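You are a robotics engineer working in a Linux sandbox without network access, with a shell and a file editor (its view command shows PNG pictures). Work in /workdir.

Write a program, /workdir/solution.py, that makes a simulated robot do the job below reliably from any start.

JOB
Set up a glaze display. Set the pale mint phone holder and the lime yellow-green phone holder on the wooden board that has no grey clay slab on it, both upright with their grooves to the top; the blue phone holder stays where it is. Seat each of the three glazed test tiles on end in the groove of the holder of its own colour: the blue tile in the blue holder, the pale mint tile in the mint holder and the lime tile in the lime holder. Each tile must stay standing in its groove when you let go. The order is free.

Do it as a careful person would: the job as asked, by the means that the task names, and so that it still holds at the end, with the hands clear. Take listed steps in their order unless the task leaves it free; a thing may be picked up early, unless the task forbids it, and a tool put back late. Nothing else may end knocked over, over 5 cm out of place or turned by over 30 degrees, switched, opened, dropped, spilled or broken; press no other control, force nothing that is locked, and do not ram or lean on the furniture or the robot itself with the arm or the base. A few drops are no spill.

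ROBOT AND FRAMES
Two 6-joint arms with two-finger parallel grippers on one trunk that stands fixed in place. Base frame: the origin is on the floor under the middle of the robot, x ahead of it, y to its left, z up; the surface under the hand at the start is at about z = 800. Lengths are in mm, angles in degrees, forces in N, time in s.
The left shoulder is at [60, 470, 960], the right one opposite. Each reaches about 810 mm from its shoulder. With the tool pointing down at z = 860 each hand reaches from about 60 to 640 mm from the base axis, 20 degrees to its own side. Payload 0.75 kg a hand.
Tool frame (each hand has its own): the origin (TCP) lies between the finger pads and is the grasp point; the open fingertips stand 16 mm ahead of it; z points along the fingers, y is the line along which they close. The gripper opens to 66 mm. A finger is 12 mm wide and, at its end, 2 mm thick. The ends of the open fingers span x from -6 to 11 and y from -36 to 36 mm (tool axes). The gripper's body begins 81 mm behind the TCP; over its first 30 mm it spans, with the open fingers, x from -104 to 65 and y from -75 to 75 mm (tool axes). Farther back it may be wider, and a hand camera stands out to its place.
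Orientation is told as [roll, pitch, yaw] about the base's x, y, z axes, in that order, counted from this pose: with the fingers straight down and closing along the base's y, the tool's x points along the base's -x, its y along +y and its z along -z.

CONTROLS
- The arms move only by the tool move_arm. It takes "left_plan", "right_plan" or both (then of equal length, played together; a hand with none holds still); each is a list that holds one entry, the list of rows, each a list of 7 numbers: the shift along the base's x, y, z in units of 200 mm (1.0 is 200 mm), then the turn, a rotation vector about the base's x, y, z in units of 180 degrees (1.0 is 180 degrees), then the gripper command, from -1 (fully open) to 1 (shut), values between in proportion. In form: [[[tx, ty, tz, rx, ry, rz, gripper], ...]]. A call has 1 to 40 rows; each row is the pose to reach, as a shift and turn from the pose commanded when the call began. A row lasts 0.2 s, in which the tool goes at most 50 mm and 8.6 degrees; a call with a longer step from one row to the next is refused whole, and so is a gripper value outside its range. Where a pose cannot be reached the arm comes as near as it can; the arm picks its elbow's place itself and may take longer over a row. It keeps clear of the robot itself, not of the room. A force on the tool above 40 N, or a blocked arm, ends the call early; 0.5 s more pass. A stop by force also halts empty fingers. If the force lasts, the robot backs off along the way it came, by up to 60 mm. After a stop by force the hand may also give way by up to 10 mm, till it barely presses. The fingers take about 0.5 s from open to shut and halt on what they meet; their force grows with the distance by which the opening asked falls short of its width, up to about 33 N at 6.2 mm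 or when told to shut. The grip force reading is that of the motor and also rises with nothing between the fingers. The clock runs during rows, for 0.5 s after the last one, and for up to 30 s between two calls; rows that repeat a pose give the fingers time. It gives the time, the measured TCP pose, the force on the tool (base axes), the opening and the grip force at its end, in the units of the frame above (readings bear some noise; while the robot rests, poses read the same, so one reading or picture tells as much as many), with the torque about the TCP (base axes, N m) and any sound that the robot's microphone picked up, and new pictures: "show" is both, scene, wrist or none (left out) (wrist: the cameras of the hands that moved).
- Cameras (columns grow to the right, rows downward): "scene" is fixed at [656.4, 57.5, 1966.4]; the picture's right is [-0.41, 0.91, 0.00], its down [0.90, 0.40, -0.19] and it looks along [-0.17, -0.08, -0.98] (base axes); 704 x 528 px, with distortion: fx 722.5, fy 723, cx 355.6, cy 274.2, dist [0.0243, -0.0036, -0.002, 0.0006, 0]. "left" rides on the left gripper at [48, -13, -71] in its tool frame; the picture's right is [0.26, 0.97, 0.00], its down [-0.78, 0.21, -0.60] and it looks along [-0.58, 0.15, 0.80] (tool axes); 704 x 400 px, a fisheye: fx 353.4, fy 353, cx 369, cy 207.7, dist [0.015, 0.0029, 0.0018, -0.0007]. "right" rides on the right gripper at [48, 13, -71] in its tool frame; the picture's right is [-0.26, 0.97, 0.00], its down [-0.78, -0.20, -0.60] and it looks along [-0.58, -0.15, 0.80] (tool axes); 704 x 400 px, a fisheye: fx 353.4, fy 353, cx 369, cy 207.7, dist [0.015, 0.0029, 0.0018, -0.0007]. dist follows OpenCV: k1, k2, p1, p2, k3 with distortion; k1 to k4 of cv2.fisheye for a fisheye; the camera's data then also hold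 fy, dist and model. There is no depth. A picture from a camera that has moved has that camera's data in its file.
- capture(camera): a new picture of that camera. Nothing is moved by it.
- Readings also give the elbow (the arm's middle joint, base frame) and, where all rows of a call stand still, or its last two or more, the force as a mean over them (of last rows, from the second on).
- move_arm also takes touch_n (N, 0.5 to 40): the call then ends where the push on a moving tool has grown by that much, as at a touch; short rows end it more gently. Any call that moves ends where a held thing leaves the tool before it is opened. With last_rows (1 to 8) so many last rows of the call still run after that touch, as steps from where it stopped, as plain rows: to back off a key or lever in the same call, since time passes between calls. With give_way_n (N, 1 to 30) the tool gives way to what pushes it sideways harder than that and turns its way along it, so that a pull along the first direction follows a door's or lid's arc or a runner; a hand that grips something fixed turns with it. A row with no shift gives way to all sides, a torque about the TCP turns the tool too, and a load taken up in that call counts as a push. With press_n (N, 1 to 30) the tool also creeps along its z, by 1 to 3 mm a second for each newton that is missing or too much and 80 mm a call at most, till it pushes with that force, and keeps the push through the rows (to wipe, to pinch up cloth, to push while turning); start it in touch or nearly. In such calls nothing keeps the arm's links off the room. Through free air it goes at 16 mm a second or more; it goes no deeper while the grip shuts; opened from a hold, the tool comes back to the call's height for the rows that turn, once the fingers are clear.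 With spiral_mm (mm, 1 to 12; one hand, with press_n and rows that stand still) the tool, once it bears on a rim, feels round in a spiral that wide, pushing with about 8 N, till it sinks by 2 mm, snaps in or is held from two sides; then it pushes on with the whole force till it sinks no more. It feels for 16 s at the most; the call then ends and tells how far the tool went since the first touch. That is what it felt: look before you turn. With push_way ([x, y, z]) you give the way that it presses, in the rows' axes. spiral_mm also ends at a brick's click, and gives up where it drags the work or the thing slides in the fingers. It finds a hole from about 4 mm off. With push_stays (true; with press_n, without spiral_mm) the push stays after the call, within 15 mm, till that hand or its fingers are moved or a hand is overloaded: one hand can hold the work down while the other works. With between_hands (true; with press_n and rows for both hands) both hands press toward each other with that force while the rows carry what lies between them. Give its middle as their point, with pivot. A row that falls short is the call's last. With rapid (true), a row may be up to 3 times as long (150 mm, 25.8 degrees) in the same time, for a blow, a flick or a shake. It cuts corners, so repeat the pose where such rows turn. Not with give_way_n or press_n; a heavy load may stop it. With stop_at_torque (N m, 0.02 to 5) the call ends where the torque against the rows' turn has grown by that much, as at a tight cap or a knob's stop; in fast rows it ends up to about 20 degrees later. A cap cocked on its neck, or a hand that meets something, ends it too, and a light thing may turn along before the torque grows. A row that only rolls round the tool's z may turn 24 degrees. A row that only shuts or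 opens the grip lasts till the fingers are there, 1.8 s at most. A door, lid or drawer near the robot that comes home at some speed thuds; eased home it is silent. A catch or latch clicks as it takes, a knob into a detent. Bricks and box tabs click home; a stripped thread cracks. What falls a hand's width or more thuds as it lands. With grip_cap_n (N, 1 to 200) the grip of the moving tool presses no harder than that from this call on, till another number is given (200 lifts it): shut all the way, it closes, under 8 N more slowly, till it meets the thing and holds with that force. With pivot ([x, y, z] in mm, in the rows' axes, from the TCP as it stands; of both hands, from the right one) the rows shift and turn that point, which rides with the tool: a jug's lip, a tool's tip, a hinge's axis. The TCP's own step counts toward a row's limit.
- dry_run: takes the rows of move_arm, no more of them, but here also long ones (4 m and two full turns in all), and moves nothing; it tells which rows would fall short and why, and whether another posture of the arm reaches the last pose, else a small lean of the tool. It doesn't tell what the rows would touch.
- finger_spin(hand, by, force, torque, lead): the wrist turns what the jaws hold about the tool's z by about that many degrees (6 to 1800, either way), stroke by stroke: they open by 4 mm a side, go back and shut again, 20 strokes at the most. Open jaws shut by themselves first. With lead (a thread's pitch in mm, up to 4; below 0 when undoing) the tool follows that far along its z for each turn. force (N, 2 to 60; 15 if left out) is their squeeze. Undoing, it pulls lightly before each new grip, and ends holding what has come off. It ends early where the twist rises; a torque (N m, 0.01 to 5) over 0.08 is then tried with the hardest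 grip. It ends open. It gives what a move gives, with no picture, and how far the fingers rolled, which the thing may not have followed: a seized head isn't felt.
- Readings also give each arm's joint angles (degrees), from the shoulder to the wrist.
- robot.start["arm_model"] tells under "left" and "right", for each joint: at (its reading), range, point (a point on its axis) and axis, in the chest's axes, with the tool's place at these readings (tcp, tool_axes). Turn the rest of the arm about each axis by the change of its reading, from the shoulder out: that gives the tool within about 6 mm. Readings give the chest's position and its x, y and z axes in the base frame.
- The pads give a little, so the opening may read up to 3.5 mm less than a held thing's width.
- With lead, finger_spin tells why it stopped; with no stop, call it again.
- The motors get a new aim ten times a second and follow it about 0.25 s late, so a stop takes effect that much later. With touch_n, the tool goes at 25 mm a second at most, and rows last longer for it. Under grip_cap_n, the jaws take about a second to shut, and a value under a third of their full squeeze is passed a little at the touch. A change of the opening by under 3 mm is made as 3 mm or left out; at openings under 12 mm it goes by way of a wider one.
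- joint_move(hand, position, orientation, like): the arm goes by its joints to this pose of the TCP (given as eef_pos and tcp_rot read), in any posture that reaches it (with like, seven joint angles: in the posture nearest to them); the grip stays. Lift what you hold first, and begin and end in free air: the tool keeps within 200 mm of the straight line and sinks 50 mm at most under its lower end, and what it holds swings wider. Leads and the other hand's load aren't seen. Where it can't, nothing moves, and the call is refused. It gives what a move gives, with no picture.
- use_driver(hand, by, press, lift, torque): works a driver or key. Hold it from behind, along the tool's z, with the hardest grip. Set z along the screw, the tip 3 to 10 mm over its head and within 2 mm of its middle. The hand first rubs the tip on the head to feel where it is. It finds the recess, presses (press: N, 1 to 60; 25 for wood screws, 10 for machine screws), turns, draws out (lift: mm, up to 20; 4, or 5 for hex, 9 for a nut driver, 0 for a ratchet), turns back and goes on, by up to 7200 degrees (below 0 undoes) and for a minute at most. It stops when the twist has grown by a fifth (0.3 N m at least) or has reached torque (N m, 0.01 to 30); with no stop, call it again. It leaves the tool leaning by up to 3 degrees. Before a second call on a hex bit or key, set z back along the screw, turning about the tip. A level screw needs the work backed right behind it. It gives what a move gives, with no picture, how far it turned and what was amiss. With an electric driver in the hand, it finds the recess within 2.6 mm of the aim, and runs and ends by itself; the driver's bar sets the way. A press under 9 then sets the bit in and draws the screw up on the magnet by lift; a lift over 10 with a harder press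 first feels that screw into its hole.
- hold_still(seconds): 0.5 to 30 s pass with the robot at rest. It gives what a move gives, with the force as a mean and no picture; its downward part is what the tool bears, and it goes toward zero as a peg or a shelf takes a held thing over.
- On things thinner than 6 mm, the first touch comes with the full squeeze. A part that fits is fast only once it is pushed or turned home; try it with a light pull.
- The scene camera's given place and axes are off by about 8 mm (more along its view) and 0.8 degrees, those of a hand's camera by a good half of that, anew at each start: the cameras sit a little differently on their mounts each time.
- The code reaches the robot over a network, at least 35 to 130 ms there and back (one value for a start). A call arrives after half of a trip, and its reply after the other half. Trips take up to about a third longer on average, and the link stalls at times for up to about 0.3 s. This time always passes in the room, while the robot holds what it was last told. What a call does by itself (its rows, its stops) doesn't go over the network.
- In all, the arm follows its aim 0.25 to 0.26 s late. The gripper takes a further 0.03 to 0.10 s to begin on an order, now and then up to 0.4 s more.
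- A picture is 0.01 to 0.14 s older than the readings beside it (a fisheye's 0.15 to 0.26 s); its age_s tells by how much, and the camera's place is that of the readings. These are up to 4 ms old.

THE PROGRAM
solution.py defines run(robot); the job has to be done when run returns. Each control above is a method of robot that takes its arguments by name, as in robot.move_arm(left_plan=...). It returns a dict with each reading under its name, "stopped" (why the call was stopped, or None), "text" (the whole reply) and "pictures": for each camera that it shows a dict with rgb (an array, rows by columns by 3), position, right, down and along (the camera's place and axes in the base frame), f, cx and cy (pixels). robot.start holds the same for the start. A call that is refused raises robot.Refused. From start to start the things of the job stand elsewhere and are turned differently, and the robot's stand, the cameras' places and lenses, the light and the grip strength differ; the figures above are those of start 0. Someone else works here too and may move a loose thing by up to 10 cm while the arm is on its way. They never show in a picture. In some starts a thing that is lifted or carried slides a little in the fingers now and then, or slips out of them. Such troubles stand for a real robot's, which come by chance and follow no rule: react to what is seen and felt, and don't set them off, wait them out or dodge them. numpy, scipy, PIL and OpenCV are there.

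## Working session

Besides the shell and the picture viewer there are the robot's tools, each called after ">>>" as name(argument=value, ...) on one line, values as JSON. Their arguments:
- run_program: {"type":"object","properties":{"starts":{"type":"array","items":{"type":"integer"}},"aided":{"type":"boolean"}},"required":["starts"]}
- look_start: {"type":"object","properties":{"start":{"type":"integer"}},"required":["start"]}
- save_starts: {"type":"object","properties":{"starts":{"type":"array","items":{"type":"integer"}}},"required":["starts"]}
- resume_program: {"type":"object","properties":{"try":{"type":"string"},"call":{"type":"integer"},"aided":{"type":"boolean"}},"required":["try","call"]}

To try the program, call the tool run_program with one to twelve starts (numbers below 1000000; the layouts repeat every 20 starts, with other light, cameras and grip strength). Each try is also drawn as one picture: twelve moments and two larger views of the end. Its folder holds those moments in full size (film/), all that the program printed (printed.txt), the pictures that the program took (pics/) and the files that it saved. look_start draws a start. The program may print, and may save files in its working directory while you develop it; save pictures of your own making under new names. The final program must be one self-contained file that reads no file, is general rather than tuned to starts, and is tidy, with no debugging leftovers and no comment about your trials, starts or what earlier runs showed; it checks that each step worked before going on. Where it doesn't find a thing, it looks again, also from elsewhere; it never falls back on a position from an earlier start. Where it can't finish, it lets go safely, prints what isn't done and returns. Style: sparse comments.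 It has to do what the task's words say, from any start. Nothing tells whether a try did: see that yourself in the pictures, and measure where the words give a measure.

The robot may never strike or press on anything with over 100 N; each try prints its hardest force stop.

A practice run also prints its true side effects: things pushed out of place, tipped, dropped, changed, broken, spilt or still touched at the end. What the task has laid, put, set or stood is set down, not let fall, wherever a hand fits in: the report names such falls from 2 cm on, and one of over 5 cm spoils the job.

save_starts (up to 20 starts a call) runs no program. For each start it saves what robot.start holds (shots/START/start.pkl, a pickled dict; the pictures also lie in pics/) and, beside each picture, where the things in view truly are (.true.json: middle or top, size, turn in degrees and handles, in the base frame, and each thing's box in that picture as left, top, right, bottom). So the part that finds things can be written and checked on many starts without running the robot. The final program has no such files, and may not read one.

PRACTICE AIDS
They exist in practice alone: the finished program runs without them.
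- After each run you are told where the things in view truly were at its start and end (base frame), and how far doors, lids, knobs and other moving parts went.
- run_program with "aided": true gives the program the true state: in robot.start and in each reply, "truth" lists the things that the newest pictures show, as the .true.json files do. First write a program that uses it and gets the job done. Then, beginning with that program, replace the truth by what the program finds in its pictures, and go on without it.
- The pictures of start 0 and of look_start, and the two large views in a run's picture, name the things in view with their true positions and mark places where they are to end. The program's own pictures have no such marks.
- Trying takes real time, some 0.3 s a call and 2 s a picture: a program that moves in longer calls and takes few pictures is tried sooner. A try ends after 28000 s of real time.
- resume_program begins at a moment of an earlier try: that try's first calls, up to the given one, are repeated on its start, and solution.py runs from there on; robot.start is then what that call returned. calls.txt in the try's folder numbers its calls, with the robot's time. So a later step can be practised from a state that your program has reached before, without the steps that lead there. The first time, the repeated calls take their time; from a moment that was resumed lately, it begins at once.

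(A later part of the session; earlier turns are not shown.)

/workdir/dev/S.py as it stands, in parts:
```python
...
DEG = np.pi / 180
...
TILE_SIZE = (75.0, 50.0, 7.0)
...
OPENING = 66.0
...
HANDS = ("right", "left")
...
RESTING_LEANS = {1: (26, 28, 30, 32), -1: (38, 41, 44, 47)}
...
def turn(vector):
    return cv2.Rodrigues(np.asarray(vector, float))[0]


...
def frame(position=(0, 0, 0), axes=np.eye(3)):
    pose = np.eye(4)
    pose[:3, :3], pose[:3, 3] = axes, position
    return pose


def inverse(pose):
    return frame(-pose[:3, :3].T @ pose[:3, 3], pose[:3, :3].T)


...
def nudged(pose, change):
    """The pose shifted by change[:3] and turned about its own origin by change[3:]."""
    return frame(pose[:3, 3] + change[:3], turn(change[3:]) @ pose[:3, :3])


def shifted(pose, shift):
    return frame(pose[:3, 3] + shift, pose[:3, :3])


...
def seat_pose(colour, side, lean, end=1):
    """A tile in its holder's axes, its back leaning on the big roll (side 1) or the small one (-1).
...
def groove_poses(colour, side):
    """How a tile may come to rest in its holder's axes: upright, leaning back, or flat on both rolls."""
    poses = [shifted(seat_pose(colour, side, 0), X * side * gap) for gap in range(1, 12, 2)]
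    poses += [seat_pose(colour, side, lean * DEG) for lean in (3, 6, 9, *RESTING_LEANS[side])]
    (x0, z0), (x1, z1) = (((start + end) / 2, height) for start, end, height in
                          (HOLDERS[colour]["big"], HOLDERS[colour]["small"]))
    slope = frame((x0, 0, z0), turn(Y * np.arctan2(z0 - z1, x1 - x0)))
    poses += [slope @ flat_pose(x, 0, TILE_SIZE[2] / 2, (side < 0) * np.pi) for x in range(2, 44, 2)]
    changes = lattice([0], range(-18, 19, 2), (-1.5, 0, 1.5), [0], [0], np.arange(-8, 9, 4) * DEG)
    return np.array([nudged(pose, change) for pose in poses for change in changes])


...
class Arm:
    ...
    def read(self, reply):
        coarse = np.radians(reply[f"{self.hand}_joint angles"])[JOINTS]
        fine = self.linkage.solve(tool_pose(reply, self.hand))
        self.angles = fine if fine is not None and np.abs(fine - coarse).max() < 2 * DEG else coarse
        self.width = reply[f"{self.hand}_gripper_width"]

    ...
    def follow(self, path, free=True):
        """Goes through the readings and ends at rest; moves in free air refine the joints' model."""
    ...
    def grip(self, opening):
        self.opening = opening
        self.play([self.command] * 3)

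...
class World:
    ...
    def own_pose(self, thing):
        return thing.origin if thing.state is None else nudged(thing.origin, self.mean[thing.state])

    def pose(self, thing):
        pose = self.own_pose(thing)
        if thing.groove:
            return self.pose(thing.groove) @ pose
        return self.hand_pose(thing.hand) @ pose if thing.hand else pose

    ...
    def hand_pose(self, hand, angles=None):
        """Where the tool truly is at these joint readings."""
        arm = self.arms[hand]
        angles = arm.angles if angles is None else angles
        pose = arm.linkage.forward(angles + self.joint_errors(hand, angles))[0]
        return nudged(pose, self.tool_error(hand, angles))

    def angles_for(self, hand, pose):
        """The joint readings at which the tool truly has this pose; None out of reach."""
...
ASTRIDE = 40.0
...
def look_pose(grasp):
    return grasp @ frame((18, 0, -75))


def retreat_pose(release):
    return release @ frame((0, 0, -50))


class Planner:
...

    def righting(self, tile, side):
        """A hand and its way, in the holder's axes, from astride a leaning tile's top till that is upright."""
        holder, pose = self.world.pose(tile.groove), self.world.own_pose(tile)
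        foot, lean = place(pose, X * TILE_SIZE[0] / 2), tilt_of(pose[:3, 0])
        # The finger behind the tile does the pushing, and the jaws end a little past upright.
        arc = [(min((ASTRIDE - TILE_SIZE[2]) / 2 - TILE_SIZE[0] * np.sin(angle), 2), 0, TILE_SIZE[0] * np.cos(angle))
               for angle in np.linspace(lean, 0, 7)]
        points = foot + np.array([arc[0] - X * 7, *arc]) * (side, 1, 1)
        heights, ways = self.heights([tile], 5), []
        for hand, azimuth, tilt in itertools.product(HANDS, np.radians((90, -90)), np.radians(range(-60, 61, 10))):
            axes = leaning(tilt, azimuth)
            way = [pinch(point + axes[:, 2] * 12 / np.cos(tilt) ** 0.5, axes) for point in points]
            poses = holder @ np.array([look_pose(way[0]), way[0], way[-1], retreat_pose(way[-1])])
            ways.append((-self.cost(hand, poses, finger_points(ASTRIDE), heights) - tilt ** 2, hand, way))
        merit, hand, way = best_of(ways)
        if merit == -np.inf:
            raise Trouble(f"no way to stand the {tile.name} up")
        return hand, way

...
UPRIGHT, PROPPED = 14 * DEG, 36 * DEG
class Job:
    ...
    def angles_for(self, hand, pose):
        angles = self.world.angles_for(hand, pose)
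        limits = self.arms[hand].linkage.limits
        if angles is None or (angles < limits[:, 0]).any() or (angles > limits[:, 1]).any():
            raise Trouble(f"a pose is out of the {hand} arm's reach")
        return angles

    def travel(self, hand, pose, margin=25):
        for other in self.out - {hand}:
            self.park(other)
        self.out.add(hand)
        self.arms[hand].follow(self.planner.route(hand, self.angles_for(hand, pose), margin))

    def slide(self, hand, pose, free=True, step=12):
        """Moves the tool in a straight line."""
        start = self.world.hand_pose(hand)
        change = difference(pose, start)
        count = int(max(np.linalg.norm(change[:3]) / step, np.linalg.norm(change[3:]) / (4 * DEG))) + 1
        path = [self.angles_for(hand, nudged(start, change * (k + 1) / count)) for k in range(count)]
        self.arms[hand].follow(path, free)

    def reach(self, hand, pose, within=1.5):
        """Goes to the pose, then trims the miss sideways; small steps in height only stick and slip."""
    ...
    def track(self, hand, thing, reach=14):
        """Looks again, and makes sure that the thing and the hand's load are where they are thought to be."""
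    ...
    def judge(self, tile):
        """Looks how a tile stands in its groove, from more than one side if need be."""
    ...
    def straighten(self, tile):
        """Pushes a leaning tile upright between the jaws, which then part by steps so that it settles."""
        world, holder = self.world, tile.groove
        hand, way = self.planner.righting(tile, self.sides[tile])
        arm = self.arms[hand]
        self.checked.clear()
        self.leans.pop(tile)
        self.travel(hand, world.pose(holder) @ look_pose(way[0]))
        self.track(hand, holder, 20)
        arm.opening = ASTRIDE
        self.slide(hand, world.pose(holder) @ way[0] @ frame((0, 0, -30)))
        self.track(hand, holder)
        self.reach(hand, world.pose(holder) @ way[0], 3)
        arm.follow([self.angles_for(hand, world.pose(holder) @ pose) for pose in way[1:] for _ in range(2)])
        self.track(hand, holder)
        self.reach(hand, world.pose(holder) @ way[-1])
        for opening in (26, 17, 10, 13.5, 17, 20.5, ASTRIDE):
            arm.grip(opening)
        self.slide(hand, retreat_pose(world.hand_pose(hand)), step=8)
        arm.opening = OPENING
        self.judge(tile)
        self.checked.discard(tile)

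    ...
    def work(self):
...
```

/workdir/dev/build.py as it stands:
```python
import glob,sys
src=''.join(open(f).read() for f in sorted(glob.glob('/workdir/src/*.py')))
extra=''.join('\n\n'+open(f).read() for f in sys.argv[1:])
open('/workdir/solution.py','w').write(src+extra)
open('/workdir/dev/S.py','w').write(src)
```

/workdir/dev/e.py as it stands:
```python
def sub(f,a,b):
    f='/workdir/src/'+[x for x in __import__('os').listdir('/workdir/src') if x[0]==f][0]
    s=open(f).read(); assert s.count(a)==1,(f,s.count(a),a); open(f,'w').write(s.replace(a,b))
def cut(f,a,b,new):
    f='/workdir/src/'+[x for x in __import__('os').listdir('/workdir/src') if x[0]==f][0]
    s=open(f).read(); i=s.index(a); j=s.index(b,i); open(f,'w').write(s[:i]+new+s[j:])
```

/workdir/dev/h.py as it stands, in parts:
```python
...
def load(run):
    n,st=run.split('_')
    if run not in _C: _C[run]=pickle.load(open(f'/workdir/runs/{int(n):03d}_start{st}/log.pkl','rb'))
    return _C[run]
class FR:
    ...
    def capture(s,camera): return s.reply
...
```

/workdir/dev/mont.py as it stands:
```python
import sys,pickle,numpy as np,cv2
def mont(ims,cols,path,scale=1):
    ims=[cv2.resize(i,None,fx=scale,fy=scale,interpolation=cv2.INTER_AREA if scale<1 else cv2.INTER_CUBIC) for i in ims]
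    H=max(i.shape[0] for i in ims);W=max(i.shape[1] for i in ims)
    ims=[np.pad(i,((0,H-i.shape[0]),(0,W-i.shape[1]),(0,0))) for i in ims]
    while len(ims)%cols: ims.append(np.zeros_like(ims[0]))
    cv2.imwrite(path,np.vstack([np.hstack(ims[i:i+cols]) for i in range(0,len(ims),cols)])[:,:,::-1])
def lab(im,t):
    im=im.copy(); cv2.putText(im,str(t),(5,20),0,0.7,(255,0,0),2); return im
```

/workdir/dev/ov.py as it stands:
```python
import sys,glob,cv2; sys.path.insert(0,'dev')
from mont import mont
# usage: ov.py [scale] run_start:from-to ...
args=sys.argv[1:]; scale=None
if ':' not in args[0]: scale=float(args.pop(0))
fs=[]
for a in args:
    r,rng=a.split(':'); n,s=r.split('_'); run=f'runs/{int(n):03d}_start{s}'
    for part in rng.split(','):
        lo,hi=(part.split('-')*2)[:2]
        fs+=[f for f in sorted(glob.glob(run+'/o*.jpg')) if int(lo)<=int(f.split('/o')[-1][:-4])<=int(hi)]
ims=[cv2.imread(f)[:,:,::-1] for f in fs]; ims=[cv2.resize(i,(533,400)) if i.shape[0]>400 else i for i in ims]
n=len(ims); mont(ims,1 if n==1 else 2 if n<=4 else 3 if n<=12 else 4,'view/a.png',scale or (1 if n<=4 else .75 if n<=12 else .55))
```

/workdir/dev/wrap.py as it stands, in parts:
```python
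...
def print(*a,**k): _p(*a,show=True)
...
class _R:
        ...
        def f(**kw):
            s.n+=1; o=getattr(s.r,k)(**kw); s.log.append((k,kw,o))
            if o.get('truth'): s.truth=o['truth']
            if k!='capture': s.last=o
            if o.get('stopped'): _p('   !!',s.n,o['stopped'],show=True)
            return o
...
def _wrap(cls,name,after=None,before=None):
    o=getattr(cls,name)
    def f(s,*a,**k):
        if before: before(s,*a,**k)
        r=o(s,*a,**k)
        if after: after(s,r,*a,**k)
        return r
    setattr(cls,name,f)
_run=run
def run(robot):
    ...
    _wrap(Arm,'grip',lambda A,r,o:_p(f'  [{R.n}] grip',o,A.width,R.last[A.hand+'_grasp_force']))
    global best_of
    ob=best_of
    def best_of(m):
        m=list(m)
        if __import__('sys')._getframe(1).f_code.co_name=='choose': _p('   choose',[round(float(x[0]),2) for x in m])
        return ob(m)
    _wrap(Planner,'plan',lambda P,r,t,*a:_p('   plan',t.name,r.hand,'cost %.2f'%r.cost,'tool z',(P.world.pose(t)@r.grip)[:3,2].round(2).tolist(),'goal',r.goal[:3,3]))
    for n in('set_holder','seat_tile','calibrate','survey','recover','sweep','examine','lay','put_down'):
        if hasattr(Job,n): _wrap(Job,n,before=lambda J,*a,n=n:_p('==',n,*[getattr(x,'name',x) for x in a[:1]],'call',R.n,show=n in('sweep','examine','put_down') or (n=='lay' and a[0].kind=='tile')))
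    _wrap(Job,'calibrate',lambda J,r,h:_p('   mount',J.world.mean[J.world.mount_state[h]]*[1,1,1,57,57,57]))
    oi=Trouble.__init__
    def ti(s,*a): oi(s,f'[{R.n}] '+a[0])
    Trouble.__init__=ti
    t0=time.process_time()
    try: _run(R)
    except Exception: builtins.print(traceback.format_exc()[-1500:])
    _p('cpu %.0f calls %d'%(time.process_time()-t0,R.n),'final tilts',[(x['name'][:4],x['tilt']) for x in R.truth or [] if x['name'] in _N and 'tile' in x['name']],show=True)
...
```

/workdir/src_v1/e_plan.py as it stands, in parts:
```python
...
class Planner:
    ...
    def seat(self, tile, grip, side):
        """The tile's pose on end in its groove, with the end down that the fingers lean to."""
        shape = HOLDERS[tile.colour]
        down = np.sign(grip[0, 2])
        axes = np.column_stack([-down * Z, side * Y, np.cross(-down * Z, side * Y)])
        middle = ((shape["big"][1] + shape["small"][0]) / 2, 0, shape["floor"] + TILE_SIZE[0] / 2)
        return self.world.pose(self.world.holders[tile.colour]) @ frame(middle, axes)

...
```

```bash
cd /workdir/dev && python - <<'E'
from e import *
sub('e','axes[:, 2] * 12 / np.cos(tilt) ** 0.5','axes[:, 2] * (13 + 8 * abs(tilt))')
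sub('e','''    def righting(self, tile, side):''','''    def righting(self, tile):''')
sub('e','''        # The finger behind the tile does the pushing, and the jaws end a little past upright.
        arc = [(min((ASTRIDE - TILE_SIZE[2]) / 2 - TILE_SIZE[0] * np.sin(angle), 2), 0, TILE_SIZE[0] * np.cos(angle))
               for angle in np.linspace(lean, 0, 7)]
''','''        side = np.sign(pose[0, 0])
        # The finger under the tile does the pushing. The jaws end a little to the glazed side, where it tips less easily.
        end = 2 * side * np.sign(pose[0, 2])
        arc = [(min((ASTRIDE - TILE_SIZE[2]) / 2 - TILE_SIZE[0] * np.sin(angle), end), 0, TILE_SIZE[0] * np.cos(angle))
               for angle in np.linspace(lean, 0, 7)]
''')
sub('f','self.planner.righting(tile, self.sides[tile])','self.planner.righting(tile)')
sub('a','''    """How a tile may come to rest in its holder's axes: upright, leaning back, or flat on both rolls."""''','''    """How a tile may come to rest in its holder's axes: upright, leaning either way, or flat on both rolls."""''')
sub('a','''for lean in (3, 6, 9, *RESTING_LEANS[side])]
''','''for lean in (3, 6, 9, *RESTING_LEANS[side])]
    poses += [seat_pose(colour, -side, lean * DEG) @ frame(axes=turn(X * np.pi)) for lean in RESTING_LEANS[-side]]
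''')
E
cat > top.py <<'E'
_K=[0]; _PLAN=[(c,d) for r in range(3) for c in ('mint','blue','lime') for d in (1,)]+[('mint',-1),('blue',-1),('lime',-1)]
def _topple(J,t):
    c,d=_PLAN[_K[0]]; _K[0]+=1; W=J.world; keep=t.origin; s=J.sides[t]
    t.origin=nudged(keep,np.r_[0,0,0,0,-s*0.02,0]); hand,way=J.planner.righting(t); t.origin=keep
    H=W.pose(t.groove); J.travel(hand,H@look_pose(way[-1])); J.track(hand,t.groove,20); J.arms[hand].opening=ASTRIDE
    J.slide(hand,H@way[-1]); J.slide(hand,H@shifted(way[-1],-X*s*d*(30 if d>0 else 29)),step=3); J.arms[hand].grip(66)
    J.slide(hand,shifted(W.hand_pose(hand),Z*35)); J.checked.discard(t); J.leans.pop(t); print('toppled',c,d)
_steps=Job.steps
def steps(J):
    any_=False
    for st in _steps(J):
        if st[0].__name__!='judge' or st[1] not in J.leans: any_=True; yield st[0],st[1],st[2]+15
    if not any_ and _K[0]<len(_PLAN): yield functools.partial(_topple,J),J.world.tiles[_PLAN[_K[0]][0]],99
Job.steps=steps
E
cd .. && sed -i "s/for n in('set_holder','seat_tile',/for n in('straighten','set_holder','seat_tile',/; s/show=n in('sweep',/show=n in('straighten','sweep',/" dev/wrap.py && python - <<'E'
s=open('/workdir/dev/wrap.py').read()
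s=s.replace("    setattr(cls,name,f)","    f.__name__=name; setattr(cls,name,f)")
open('/workdir/dev/wrap.py','w').write(s)
E
python dev/build.py dev/wrap.py dev/top.py && python -c "import solution"
```

```text
(no output)
```

>>> run_program(starts=[7], aided=true)

```text
start 7: the program ran to its end; ended at 1823 s after 861 calls; force stops 0; side effects: none; picture: runs/019_start7/film.png
truly, at the start (base frame, mm): mint phone holder middle [567.0, 202.0, 820.0], turned 176.0 degrees; ware board top [550.0, 0.0, 812.0], turned -90.0 degrees; lime green phone holder middle [591.0, -271.0, 820.0], turned 141.0 degrees; blue test tile middle [357.0, -60.0, 803.0], turned 173.0 degrees; blue phone holder groove top [550.0, 0.0, 817.0], turned -90.0 degrees; mint test tile middle [342.0, 153.0, 803.0], turned 77.0 degrees; mint phone holder groove top [559.0, 203.0, 806.0], turned 176.0 degrees; lime test tile middle [410.0, -352.0, 803.0], turned 90.0 degrees; lime green phone holder groove top [586.0, -267.0, 805.0], turned 141.0 degrees; needle tool middle [450.0, 784.0, 805.0], turned -90.0 degrees; clay lump middle [637.0, 798.0, 821.0]; clay slab middle [620.0, 530.0, 815.0]; blue phone holder middle [550.0, 5.0, 830.0], turned -90.0 degrees; ware board middle [550.0, 0.0, 806.0], turned -90.0 degrees; slab board middle [665.0, 530.0, 806.0], turned -90.0 degrees
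truly, at the end (base frame, mm): mint phone holder middle [495.0, 97.0, 832.0], turned 180.0 degrees; ware board top [550.0, 0.0, 812.0], turned -90.0 degrees; lime green phone holder middle [497.0, -95.0, 832.0], turned 179.0 degrees; blue test tile middle [549.0, -17.0, 848.0], turned -90.0 degrees; blue phone holder groove top [550.0, 0.0, 817.0], turned -90.0 degrees; mint test tile middle [493.0, 111.0, 856.0], turned 0.0 degrees; mint phone holder groove top [486.0, 97.0, 818.0], turned 180.0 degrees; lime test tile middle [495.0, -104.0, 855.0], turned 178.0 degrees; lime green phone holder groove top [490.0, -95.0, 817.0], turned 179.0 degrees; clay slab middle [620.0, 530.0, 815.0]; bisque phone holder middle [600.0, -499.0, 818.0], turned -10.0 degrees; kiln power switch middle [617.0, -895.0, 961.0], turned to -12.0 degrees (shut -12.0, open 12.0); slab board middle [665.0, 530.0, 806.0], turned -90.0 degrees; phone charging pad middle [680.0, -665.0, 805.0], turned -90.0 degrees
truly, parts that move: banding wheel turns from 0 (shut) to 360 (open) degrees: 0 at the start, 0 to 0 on the way, 0 at the end; kiln power switch turns from -12 (shut) to 12 (open) degrees: -12 at the start, -12 to -12 on the way, -12 at the end; kiln door latch turns from 0 (shut) to 90 (open) degrees: -0 at the start, -0 to -0 on the way, -0 at the end
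ile up
== straighten blue tile call 822
[822] no way to stand the blue tile up
== straighten blue tile call 823
[823] no way to stand the blue tile up
== straighten blue tile call 824
[824] no way to stand the blue tile up
== straighten blue tile call 825
[825] no way to stand the blue tile up
== straighten blue tile call 826
[826] no way to stand the blue tile up
== straighten blue tile call 827
[827] no way to stand the blue tile up
== straighten blue tile call 828
[828] no way to stand the blue tile up
== straighten blue tile call 829
[829] no way to stand the blue tile up
== straighten blue tile call 830
[830] no way to stand the blue tile up
== straighten blue tile call 831
[831] no way to stand the blue tile up
== straighten blue tile call 832
[832] no way to stand the blue tile up
== straighten blue tile call 833
[833] no way to stand the blue tile up
== straighten blue tile call 834
[834] no way to stand the blue tile up
[835] no way to take the blue tile and set it in place
[836] no way to take the blue tile and set it in place
[837] no way to take the blue tile and set it in place
[838] no way to take the blue tile and set it in place
[839] no way to take the blue tile and set it in place
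[840] no way to take the blue tile and set it in place
[841] no way to take the blue tile and set it in place
[842] no way to take the blue tile and set it in place
[843] no way to take the blue tile and set it in place
[844] no way to take the blue tile and set it in place
[845] no way to take the blue tile and set it in place
[846] no way to take the blue tile and set it in place
[847] no way to take the blue tile and set it in place
[848] no way to take the blue tile and set it in place
[849] no way to take the blue tile and set it in place
[850] no way to take the blue tile and set it in place
[851] no way to take the blue tile and set it in place
[852] no way to take the blue tile and set it in place
[853] no way to take the blue tile and set it in place
[854] no way to take the blue tile and set it in place
[855] no way to take the blue tile and set it in place
[856] no way to take the blue tile and set it in place
[857] no way to take the blue tile and set it in place
[858] no way to take the blue tile and set it in place
[859] no way to take the blue tile and set it in place
[860] no way to take the blue tile and set it in place
Not done: the blue tile does not stand in its groove
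cpu 160 calls 861 final tilts [('blue', 130), ('mint', 86), ('lime', 90)]
```

```bash
cd /workdir && grep -v 'no way' runs/019_start7/printed.txt | cut -c1-140 | sed 's/  */ /g'; grep -c 'no way' runs/019_start7/printed.txt
```

```text
 [95] release blue tile est lean 0.1 at [ 2.7 -1. 41.7] true lean 0 at [ 2. -1.] 817.0
 [101] judge blue tile lean 3 at [-1.3 0. ] true [2]
 [130] release lime tile est lean -0.6 at [ 2.3 -2. 43.1] true lean 0 at [ 3. -1.9] 817.0
 [137] judge lime tile lean 0 at [ 4.5 -2. ] true [0]
 [165] release mint tile est lean 0.1 at [ 6.3 1. 41.9] true lean 1 at [7. 1.] 818.0
 [172] judge mint tile lean 0 at [6.5 2. ] true [0]
toppled mint 1
 [190] judge mint tile lean 32 at [-4.6 0. ] true [31]
== straighten mint tile call 195
 [216] judge mint tile lean 32 at [-4.6 2. ] true [31]
== straighten mint tile call 219
 [238] judge mint tile lean 30 at [-4.6 0. ] true [31]
== straighten mint tile call 241
 [260] judge mint tile lean 0 at [8.5 2. ] true [0]
toppled blue 1
 [279] judge blue tile lean 32 at [-9.2 -2. ] true [28]
== straighten blue tile call 283
 [308] judge blue tile lean 0 at [ 9. -2.] true [0]
toppled lime 1
 [325] judge lime tile lean 28 at [-5.2 -4. ] true [28]
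== straighten lime tile call 328
 [349] judge lime tile lean 0 at [ 8.5 -4. ] true [0]
toppled mint 1
 [367] judge mint tile lean 47 at [27.1 4. ] true [-46]
== straighten mint tile call 372
 [391] judge mint tile lean 32 at [-4.6 4. ] true [31]
== straighten mint tile call 394
 [413] judge mint tile lean 32 at [-4.6 4. ] true [31]
== straighten mint tile call 416
 [435] judge mint tile lean 32 at [-4.6 4. ] true [31]
== straighten mint tile call 438
 [462] judge mint tile lean 44 at [27.6 4. ] true [-44]
== straighten mint tile call 467
 [488] judge mint tile lean 0 at [4.5 4. ] true [0]
toppled blue 1
 [509] judge blue tile lean 32 at [-9.2 -2. ] true [28]
== straighten blue tile call 512
 [538] judge blue tile lean 0 at [11. -4.] true [0]
toppled lime 1
 [555] judge lime tile lean 32 at [-5.1 -6. ] true [28]
== straighten lime tile call 558
 [577] judge lime tile lean 0 at [ 8.5 -6. ] true [0]
toppled mint 1
 [595] judge mint tile lean 30 at [ -4.6 -12. ] true [31]
== straighten mint tile call 600
 [619] judge mint tile lean 0 at [ 8.5 -12. ] true [0]
toppled blue 1
 [640] judge blue tile lean 32 at [-9.2 -2. ] true [28]
== straighten blue tile call 643
 [668] judge blue tile lean 0 at [11. -4.] true [0]
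toppled lime 1
 [685] judge lime tile lean 32 at [-5.1 -6. ] true [28]
== straighten lime tile call 688
 [708] judge lime tile lean 41 at [25.5 -8. ] true [-45]
== straighten lime tile call 711
 [730] judge lime tile lean 0 at [ 2.5 -4. ] true [0]
toppled mint -1
 [748] judge mint tile lean 44 at [ 27.6 -12. ] true [-43]
== straighten mint tile call 753
 [772] judge mint tile lean 3 at [ 2.3 -14. ] true [4]
toppled blue -1
[793] the blue tile was not seen in its groove
[801] the blue tile was not seen in its groove
[809] the blue tile was not seen in its groove
 [815] judge blue tile lean 41 at [22.2 -4. ] true [-40]
== straighten blue tile call 819
== straighten blue tile call 820
== straighten blue tile call 821
== straighten blue tile call 822
== straighten blue tile call 823
== straighten blue tile call 824
== straighten blue tile call 825
== straighten blue tile call 826
== straighten blue tile call 827
== straighten blue tile call 828
== straighten blue tile call 829
== straighten blue tile call 830
== straighten blue tile call 831
== straighten blue tile call 832
== straighten blue tile call 833
== straighten blue tile call 834
Not done: the blue tile does not stand in its groove
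cpu 160 calls 861 final tilts [('blue', 130), ('mint', 86), ('lime', 90)]
42
```

```bash
cd /workdir && awk '/straighten mint tile call 195/,/\[260\] judge/' runs/019_start7/log.txt | grep -v 'holder  ' | cut -c1-170 | sed 's/  */ /g' | head -60; cat > dev/q3.py <<'E'
from h import *
st,L,sn=load(sys.argv[1]); a,b=int(sys.argv[2]),int(sys.argv[3]); c=sys.argv[4]
for i in range(a,b):
    k,kw,o=L[i-1]
    T=o.get('truth') or []
    t=[x for x in T if x['name']==c+' test tile' and 'centre' in x]; h=[x for x in T if x['name'].startswith(c) and 'holder' in x['name'] and 'centre' in x]
    if k=='capture' and t and h:
        t,h=t[0],h[0]; q=turn(-Z*h['yaw']*DEG)@(np.array(t['centre'])-h['centre']); print(i,kw['camera'],'lean',90-t['tilt'],q[:2],t['foot_top_z'],h['centre'],h['yaw'],h['tilt'])
E
python dev/q3.py 19_7 186 262 mint; python dev/ov.py 19_7:195-216
```

```text
== straighten mint tile call 195
 [197] l t=393.3 n=28 miss [ 0.2 -1.8 0.1] [0.1 0.1 0.2] q [ 28. 32. 72. 27. 62. -67.] F [6.2, -4.4, 0.0] w 66.1
 [198] fit left wb:1.00 bh:0.74 lh:1.00 mh:1.00 wob [ 0.2 -0.7 -0.3 0.1 -0.2 -0.2]
 [199] l t=395.9 n=5 miss [ 1.5 -0.2 -1.9] [ 0.2 -0. 0. ] q [ 32. 37. 69. 27. 59. -65.] F [10.7, -5.6, -0.5] w 40.0
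 [200] fit left wb:1.00 bh:0.73 lh:1.00 mh:0.96 wob [ 0.3 -1.1 -0.4 0.1 -0.2 -0.1]
 [201] l t=398.2 n=3 miss [-0.3 0.5 2.3] [-0.1 -0.1 0.1] q [ 33. 40. 69. 27. 56. -65.] F [-4.2, 4.0, -2.0] w 40.0
 [202] l t=402.4 n=14 miss [ 1.4 -0.3 2.5] [-0.3 -0.2 0. ] q [ 35. 34. 77. 28. 52. -65.] F [7.3, -4.4, 0.2] w 40.0
 [203] fit left wb:0.94 bh:0.34 lh:0.91 mh:1.00 wob [ 1.2 1.4 0.2 0. 0. -0.3]
 [204] l t=404.2 n=1 miss [-1.2 1.2 -0.6] [ 0.2 -0. -0.1] q [ 35. 34. 78. 28. 52. -66.] F [-10.1, 7.0, -3.6] w 40.0
 [205] l t=405.7 n=1 miss [-1.9 1.2 -2.9] [ 0.2 0.3 -0.4] q [ 35. 34. 78. 28. 53. -66.] F [-0.6, -0.1, -2.1] w 40.0
 [206] l t=407.3 n=1 miss [ 0.2 -0.2 -1. ] [-0.1 0.1 -0.2] q [ 35. 34. 78. 28. 52. -66.] F [0.7, -2.0, -1.9] w 40.0
 [207] grip 26 25.9 0.1
 [208] grip 17 16.9 0.1
 [209] grip 10 10.1 0.2
 [210] grip 13.5 14.0 0.1
 [211] grip 17 16.9 0.0
 [212] grip 20.5 21.1 0.1
 [213] grip 40.0 40.0 0.1
 [214] l t=419.5 n=7 miss [1.4 0.8 0.5] [-0.2 0. 0.3] q [ 32. 29. 79. 27. 57. -66.] F [-1.0, -0.4, -2.7] w 40.0
 [215] l t=423.4 n=12 miss [ 0.4 0.7 -1.3] [0.4 0.1 0.2] q [42. 20. 85. -3. 62. 7.] F [2.5, -1.7, -0.2] w 66.1
 [216] fit left wb:1.00 bh:0.83 lh:0.46 mh:0.98 wob [ 0.3 -1.4 -0.8 -0.1 0. -0. ]
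 [216] judge mint tile lean 32 at [-4.6 2. ] true [31]
== survey call 216
 [217] l t=431.0 n=28 PRESS miss [2.1 0.6 1. ] [ 0.3 -0. -0.1] q [-35. -12. 112. -0. 79. 0.] F [12.9, 7.8, 3.1] w 66.1
 [219] fit scene wb:0.98 bh:0.93 lh:1.00 mh:0.95 wob 
== straighten mint tile call 219
 [221] l t=439.8 n=28 miss [0. 0.8 0.2] [-0.1 -0. 0.3] q [ 28. 32. 73. 27. 62. -68.] F [-3.1, 0.3, -1.6] w 66.1
 [222] fit left wb:1.00 bh:0.74 lh:1.00 mh:1.00 wob [ 0. -0.5 -0.7 0.2 -0.3 -0.2]
 [223] l t=442.4 n=5 miss [-1.9 -1. 1.4] [-0. -0. -0.2] q [ 32. 37. 69. 27. 58. -65.] F [-14.3, 8.0, -4.5] w 40.0
 [224] fit left wb:1.00 bh:0.67 lh:1.00 mh:0.98 wob [ 0.5 -1.3 -0.6 0.1 -0.2 -0.1]
 [225] l t=444.6 n=3 miss [ 0.3 -0. 0.6] [-0. -0. 0.1] q [ 33. 40. 68. 28. 56. -66.] F [11.4, -6.6, 1.2] w 40.0
 [226] l t=448.8 n=14 miss [ 1.1 -0.5 2.2] [-0.3 -0.3 -0. ] q [ 35. 34. 77. 28. 52. -66.] F [0.1, 0.0, -1.1] w 40.0
 [227] fit left wb:1.00 bh:0.36 lh:0.93 mh:1.00 wob [ 1.1 1.6 -0.2 -0. 0. -0.2]
 [228] l t=450.5 n=1 miss [ 0.8 0.6 -0.8] [ 0.1 -0.1 0.2] q [ 35. 34. 77. 28. 52. -65.] F [7.7, -4.3, 1.3] w 40.0
 [229] grip 26 25.9 0.2
 [230] grip 17 16.9 0.1
 [231] grip 10 10.1 0.1
 [232] grip 13.5 14.0 0.1
 [233] grip 17 16.9 0.1
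 [234] grip 20.5 21.1 0.0
 [235] grip 40.0 40.0 0.1
 [236] l t=462.0 n=7 miss [-1.6 -1.8 -2.2] [ 0.1 0.3 -0.2] q [ 33. 29. 78. 27. 58. -65.] F [-2.6, 1.0, -3.9] w 40.0
 [237] l t=465.9 n=12 miss [-1.9 1.2 -3.7] [ 0.4 0.4 -0.1] q [43. 20. 86. -3. 61. 7.] F [-6.6, 4.9, -5.1] w 66.1
 [238] fit left wb:1.00 bh:0.96 lh:0.62 mh:1.00 wob [-0.5 2.5 1.9 -0.2 0.4 -0.1]
 [238] judge mint tile lean 30 at [-4.6 0. ] true [31]
== survey call 238
 [239] l t=473.5 n=28 PRESS miss [1.1 1. 1.7] [ 0.3 -0.1 -0.2] q [-35. -12. 113. -0. 79. -0.] F [10.3, 5.9, -0.4] w 66.1
 [241] fit scene wb:0.98 bh:0.91 lh:1.00 mh:0.85 wob 
== straighten mint tile call 241
 [243] l t=482.4 n=28 miss [ 1.8 0.1 -0.3] [ 0.3 -0.1 0.1] q [ 28. 31. 73. 27. 62. -68.] F [-7.8, 5.0, -4.5] w 66.1
 [244] fit left wb:1.00 bh:0.82 lh:1.00 mh:1.00 wob [ 0.6 -0.2 -0.2 0. -0.1 -0.2]
 [245] l t=484.9 n=5 miss [1.3 0. 0.7] [-0. -0.2 -0. ] q [ 32. 36. 70. 27. 58. -66.] F [8.5, -4.6, 1.1] w 40.0
 [246] fit left wb:1.00 bh:0.71 lh:1.00 mh:1.00 wob [ 0. -1. -0.7 0. -0.1 -0.1]
 [247] l t=487.1 n=3 miss [ 0.4 -0.7 3. ] [-0.2 -0.2 -0.3] q [ 33. 39. 69. 28. 56. -66.] F [-13.7, 9.6, -3.2] w 40.0
 [248] l t=491.3 n=14 miss [ 1. -1.1 1.6] [-0.2 -0.2 0.1] q [ 35. 34. 77. 28. 52. -66.] F [3.4, -3.0, -0.2] w 40.0
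 [249] fit left wb:1.00 bh:0.42 lh:0.95 mh:1.00 wob [ 1. 1.3 0.1 -0. -0. -0.1]
 [250] l t=493.0 n=1 miss [ 1.1 -1. 1.7] [-0.1 -0.2 0.1] q [ 35. 34. 77. 28. 52. -66.] F [-1.6, 1.6, -2.2] w 40.0
 [251] grip 26 25.9 0.0
 [252] grip 17 16.9 0.0
 [253] grip 10 10.1 0.1
186 scene lean 31 [-5.  1.] [818.0, 885.0] [495.0, 97.0, 832.0] 180.0 0
190 right lean 31 [-5.  1.] [818.0, 885.0] [495.0, 97.0, 832.0] 180.0 0
195 scene lean 31 [-5.  1.] [818.0, 885.0] [495.0, 97.0, 832.0] 180.0 0
198 left lean 31 [-5.  1.] [818.0, 885.0] [495.0, 97.0, 832.0] 180.0 0
200 left lean 31 [-5.  1.] [818.0, 885.0] [495.0, 97.0, 832.0] 180.0 0
203 left lean 12 [7. 1.] [818.0, 893.0] [495.0, 97.0, 832.0] 180.0 0
216 left lean 31 [-5.  1.] [818.0, 885.0] [495.0, 97.0, 832.0] 180.0 0
219 scene lean 31 [-5.  1.] [818.0, 885.0] [495.0, 97.0, 832.0] 180.0 0
222 left lean 31 [-5.  1.] [818.0, 885.0] [495.0, 97.0, 832.0] 180.0 0
224 left lean 31 [-5.  1.] [818.0, 885.0] [495.0, 97.0, 832.0] 180.0 0
227 left lean 11 [7. 1.] [818.0, 893.0] [495.0, 97.0, 832.0] 180.0 0
238 left lean 31 [-5.  1.] [818.0, 885.0] [495.0, 97.0, 832.0] 180.0 0
241 scene lean 31 [-5.  1.] [818.0, 885.0] [495.0, 97.0, 832.0] 180.0 0
244 left lean 31 [-5.  1.] [818.0, 885.0] [495.0, 97.0, 832.0] 180.0 0
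246 left lean 31 [-5.  1.] [818.0, 885.0] [495.0, 97.0, 832.0] 180.0 0
249 left lean 12 [6. 1.] [818.0, 893.0] [495.0, 97.0, 832.0] 180.0 0
260 left lean 0 [12.  1.] [818.0, 893.0] [495.0, 97.0, 832.0] 180.0 0
```

View /workdir/view/a.png

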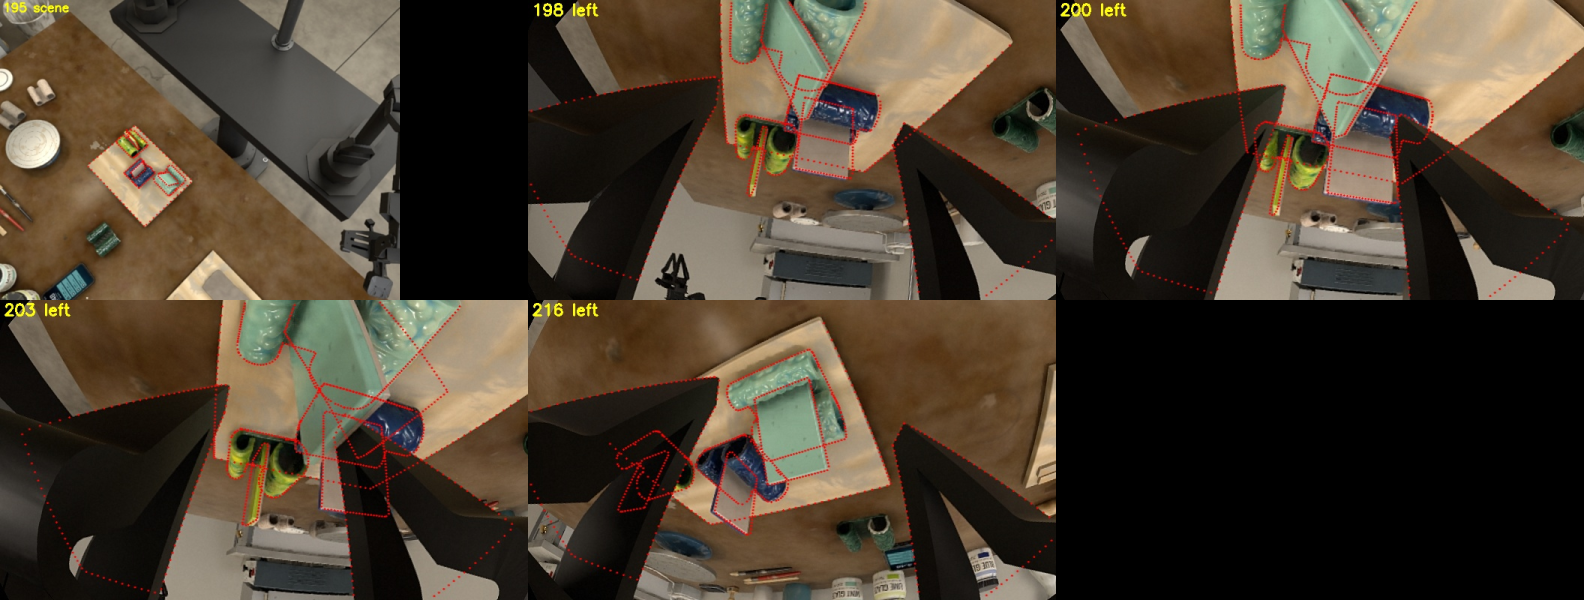

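```bash
cd /workdir && cat > dev/top2.py <<'E'
COLOUR='mint'; N=14; LOG=[]
ENDS=[2,-1,-3,0.5]
class XJ(Job):
    k=0
    def tilt(s,hand):
        r=s.robot.capture(camera=hand); t=[x for x in r['truth'] if x['name']==COLOUR+' test tile' and 'centre' in x][0]
        h=[x for x in r['truth'] if x['name'].startswith(COLOUR) and 'holder' in x['name'] and 'centre' in x][0]
        q=turn(-Z*h['yaw']*DEG)@(np.array(t['centre'])-h['centre'])
        return '%d@%.0f/%d'%(90-t['tilt'],q[0],(t['yaw']-h['yaw']+90)%180-90)
    def straighten(self, tile):
        world, holder = self.world, tile.groove
        hand, way = self.planner.righting(tile); arm = self.arms[hand]; e=ENDS[XJ.k%len(ENDS)]; XJ.k+=1
        s=np.sign(world.own_pose(tile)[0,0])
        if s>0: way[-1]=shifted(way[-1],X*(e-2)); way[-2]=shifted(way[-2],X*(e-2)); way[-3]=shifted(way[-3],X*(e-2))
        self.checked.clear(); self.leans.pop(tile)
        self.travel(hand, world.pose(holder) @ look_pose(way[0])); self.track(hand, holder, 20)
        arm.opening = ASTRIDE
        self.reach(hand, world.pose(holder) @ way[0], 3); out=[self.tilt(hand)]
        arm.follow([self.angles_for(hand, world.pose(holder) @ pose) for pose in way[1:] for _ in range(2)])
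        self.track(hand, holder); self.reach(hand, world.pose(holder) @ way[-1])
        c=(inverse(world.pose(holder))@world.hand_pose(hand))[0,3]
        for opening in (26, 17, 10, 13.5, 17, 20.5, ASTRIDE):
            arm.grip(opening); out.append('%g:%s'%(opening,self.tilt(hand)))
        self.slide(hand, retreat_pose(world.hand_pose(hand)), step=8); out.append('back:'+self.tilt(hand))
        print('e',e,'c %.1f'%c,' '.join(out))
        if abs(int(out[-1][5:].split('@')[0]))<10 and XJ.k<N:
            self.slide(hand, world.pose(holder) @ shifted(way[-1],-X*6)); self.slide(hand, world.pose(holder) @ shifted(way[-1],-X*32),step=3); arm.grip(66)
            self.slide(hand,shifted(world.hand_pose(hand),Z*35))
        arm.opening = OPENING
        self.judge(tile)
    def steps(s):
        for st in super().steps():
            if st[1] in HANDS or st[1] is s.world.board or (st[1].colour==COLOUR and st[0].__name__!='straighten'): yield st
        t=s.world.tiles[COLOUR]
        if s.k<N and t.groove and t in s.leans:
            if s.leans[t]<UPRIGHT: t.origin=nudged(t.origin,np.r_[0,0,0,0,-.02,0])
            yield s.straighten,t,N+6
def run(robot):
    J=XJ(robot)
    try: J.work()
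    except Exception as e: print(repr(e))
E
python dev/build.py dev/top2.py && python -c "import solution"
```

```text
(no output)
```

>>> run_program(starts=[7], aided=true)

```text
start 7: the program ran to its end; ended at 879 s after 548 calls; force stops 0; side effects: none; picture: runs/020_start7/film.png
truly, at the start (base frame, mm): mint phone holder middle [567.0, 202.0, 820.0], turned 176.0 degrees; ware board top [550.0, 0.0, 812.0], turned -90.0 degrees; lime green phone holder middle [591.0, -271.0, 820.0], turned 141.0 degrees; blue test tile middle [357.0, -60.0, 803.0], turned 173.0 degrees; blue phone holder groove top [550.0, 0.0, 817.0], turned -90.0 degrees; mint test tile middle [342.0, 153.0, 803.0], turned 77.0 degrees; mint phone holder groove top [559.0, 203.0, 806.0], turned 176.0 degrees; lime test tile middle [410.0, -352.0, 803.0], turned 90.0 degrees; lime green phone holder groove top [586.0, -267.0, 805.0], turned 141.0 degrees; needle tool middle [450.0, 784.0, 805.0], turned -90.0 degrees; clay lump middle [637.0, 798.0, 821.0]; clay slab middle [620.0, 530.0, 815.0]; blue phone holder middle [550.0, 5.0, 830.0], turned -90.0 degrees; ware board middle [550.0, 0.0, 806.0], turned -90.0 degrees; slab board middle [665.0, 530.0, 806.0], turned -90.0 degrees
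truly, at the end (base frame, mm): mint phone holder middle [495.0, 96.0, 832.0], turned 179.0 degrees; ware board top [550.0, 0.0, 812.0], turned -90.0 degrees; lime green phone holder middle [591.0, -271.0, 820.0], turned 141.0 degrees; blue test tile middle [357.0, -60.0, 803.0], turned 173.0 degrees; blue phone holder groove top [550.0, 0.0, 817.0], turned -90.0 degrees; mint test tile middle [491.0, 95.0, 856.0], turned 0.0 degrees; mint phone holder groove top [487.0, 96.0, 818.0], turned 179.0 degrees; lime test tile middle [410.0, -352.0, 803.0], turned 90.0 degrees; lime green phone holder groove top [586.0, -267.0, 805.0], turned 141.0 degrees; clay slab middle [620.0, 530.0, 815.0]; bisque phone holder middle [600.0, -499.0, 818.0], turned -10.0 degrees; kiln power switch middle [617.0, -895.0, 961.0], turned to -12.0 degrees (shut -12.0, open 12.0); slab board middle [665.0, 530.0, 806.0], turned -90.0 degrees; phone charging pad middle [680.0, -665.0, 805.0], turned -90.0 degrees
truly, parts that move: banding wheel turns from 0 (shut) to 360 (open) degrees: 0 at the start, 0 to 0 on the way, 0 at the end; kiln power switch turns from -12 (shut) to 12 (open) degrees: -12 at the start, -12 to -12 on the way, -12 at the end
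e 2 c 9.3 0@5/33 26:0@5/33 17:0@5/33 10:-2@7/0 13.5:-1@5/0 17:0@5/0 20.5:0@5/0 40:0@5/-1 back:0@5/34
e -1 c 12.3 31@-5/0 26:8@8/0 17:4@10/0 10:0@13/0 13.5:0@13/0 17:3@11/0 20.5:5@9/0 40:13@5/0 back:31@-5/0
e -3 c 11.4 31@-5/0 26:9@8/0 17:5@10/0 10:1@13/0 13.5:0@13/0 17:0@13/77 20.5:0@13/77 40:0@13/77 back:0@13/77
e 0.5 c 14.9 31@-5/0 26:5@10/0 17:-6@17/0 10:-1@13/0 13.5:0@13/0 17:0@12/0 20.5:0@13/1 40:0@13/73 back:0@13/73
e 2 c 16.1 31@-5/0 26:-13@20/0 17:-1@12/0 10:-6@16/0 13.5:-7@17/0 17:-9@17/1 20.5:-10@18/1 40:-19@22/1 back:-44@28/0
no way to take the mint tile and set it in place
no way to take the mint tile and set it in place
no way to take the mint tile and set it in place
no way to take the mint tile and set it in place
no way to take the mint tile and set it in place
no way to take the mint tile and set it in place
no way to take the mint tile and set it in place
no way to take the mint tile and set it in place
no way to take the mint tile and set it in place
no way to take the mint tile and set it in place
no way to take the mint tile and set it in place
e -1 c 4.3 -44@28/0 26:0@4/1 17:0@4/1 10:0@4/1 13.5:0@4/1 17:0@4/1 20.5:0@4/1 40:0@4/1 back:0@4/1
e -3 c 10.9 31@-5/0 26:9@8/0 17:5@10/0 10:0@13/0 13.5:0@13/0 17:0@13/78 20.5:0@13/78 40:0@13/78 back:0@13/78
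e 0.5 c 14.6 31@-6/0 26:5@9/0 17:-6@16/0 10:-1@13/1 13.5:0@12/0 17:0@12/0 20.5:0@12/-1 40:0@12/74 back:0@12/74
e 2 c 15.7 31@-6/0 26:-12@19/1 17:0@12/1 10:-3@14/1 13.5:-1@13/1 17:0@12/-1 20.5:0@12/68 40:0@12/68 back:0@12/68
e -1 c 13.3 31@-6/0 26:6@9/0 17:0@13/0 10:0@12/0 13.5:0@12/0 17:0@12/0 20.5:0@12/-1 40:0@12/73 back:0@12/73
e -3 c 12.7 31@-6/0 26:6@8/0 17:3@10/0 10:0@12/-2 13.5:3@10/0 17:4@10/0 20.5:4@9/0 40:13@4/0 back:31@-6/0
e 0.5 c 15.4 31@-6/0 26:-12@19/0 17:-1@12/0 10:-4@14/0 13.5:-2@12/0 17:-1@12/0 20.5:1@11/0 40:9@5/0 back:31@-6/0
e 2 c 17.1 31@-6/0 26:-14@20/0 17:-3@13/0 10:-8@16/0 13.5:-10@17/0 17:-11@18/0 20.5:-12@19/0 40:-21@23/1 back:-43@27/0
e -1 c 5.7 -43@27/0 26:0@4/1 17:0@4/1 10:0@4/0 13.5:0@4/1 17:0@4/1 20.5:0@4/1 40:0@4/1 back:0@4/1
```

```bash
cd /workdir/dev && python - <<'E'
from e import *
cut('e','''        # The finger under the tile''','''        heights, ways = self''','''        # The finger under the tile does the pushing; at the end, the roll behind the tile keeps it from tipping back.
        end = side * (seat[0, 3] - foot[0])
        arc = [(min((ASTRIDE - TILE_SIZE[2]) / 2 - TILE_SIZE[0] * np.sin(angle), end), 0, TILE_SIZE[0] * np.cos(angle))
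               for angle in np.linspace(lean, 0, 7)]
        points = foot + np.array([arc[0] - X * 7, *arc]) * (side, 1, 1)
''')
sub('e','''    def righting(self, tile):''','''    def righting(self, tile, seat):''')
sub('f','self.planner.righting(tile)','self.planner.righting(tile, seat_pose(tile.colour, self.sides[tile], 0))')
sub('f','(26, 17, 10, 13.5, 17, 20.5, ASTRIDE)','(26, 15, 0, 9.5, 9.5, 13, 16.5, ASTRIDE)')
s=open('top2.py').read()
s=s.replace("ENDS=[2,-1,-3,0.5]","ENDS=[0.5,2,-1,0.5,3.5]").replace("self.planner.righting(tile); arm = self.arms[hand]; e=ENDS[XJ.k%len(ENDS)]; XJ.k+=1","self.planner.righting(tile,shifted(seat_pose(COLOUR,1,0),X*ENDS[XJ.k%len(ENDS)])); arm = self.arms[hand]; e=ENDS[XJ.k%len(ENDS)]; XJ.k+=1")
s=s.replace("        if s>0: way[-1]=","        if 0: way[-1]=").replace("(26, 17, 10, 13.5, 17, 20.5, ASTRIDE)","(26, 15, 0, 9.5, 9.5, 13, 16.5, ASTRIDE)")
s=s.replace("shifted(way[-1],-X*6)","way[-1]").replace("-X*32","-X*38").replace("N=14","N=16").replace("out.append('%g:%s'%(opening,","out.append('%.0f:%s'%(arm.width,")
s=s.replace("st[0].__name__!='straighten')","st[0].__name__!='straighten' and not (st[0].__name__=='seat_tile' and st[1].groove))")
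open('top2.py','w').write(s)
E
cd .. && python dev/build.py dev/top2.py && python -c "import solution"
```

```text
(no output)
```

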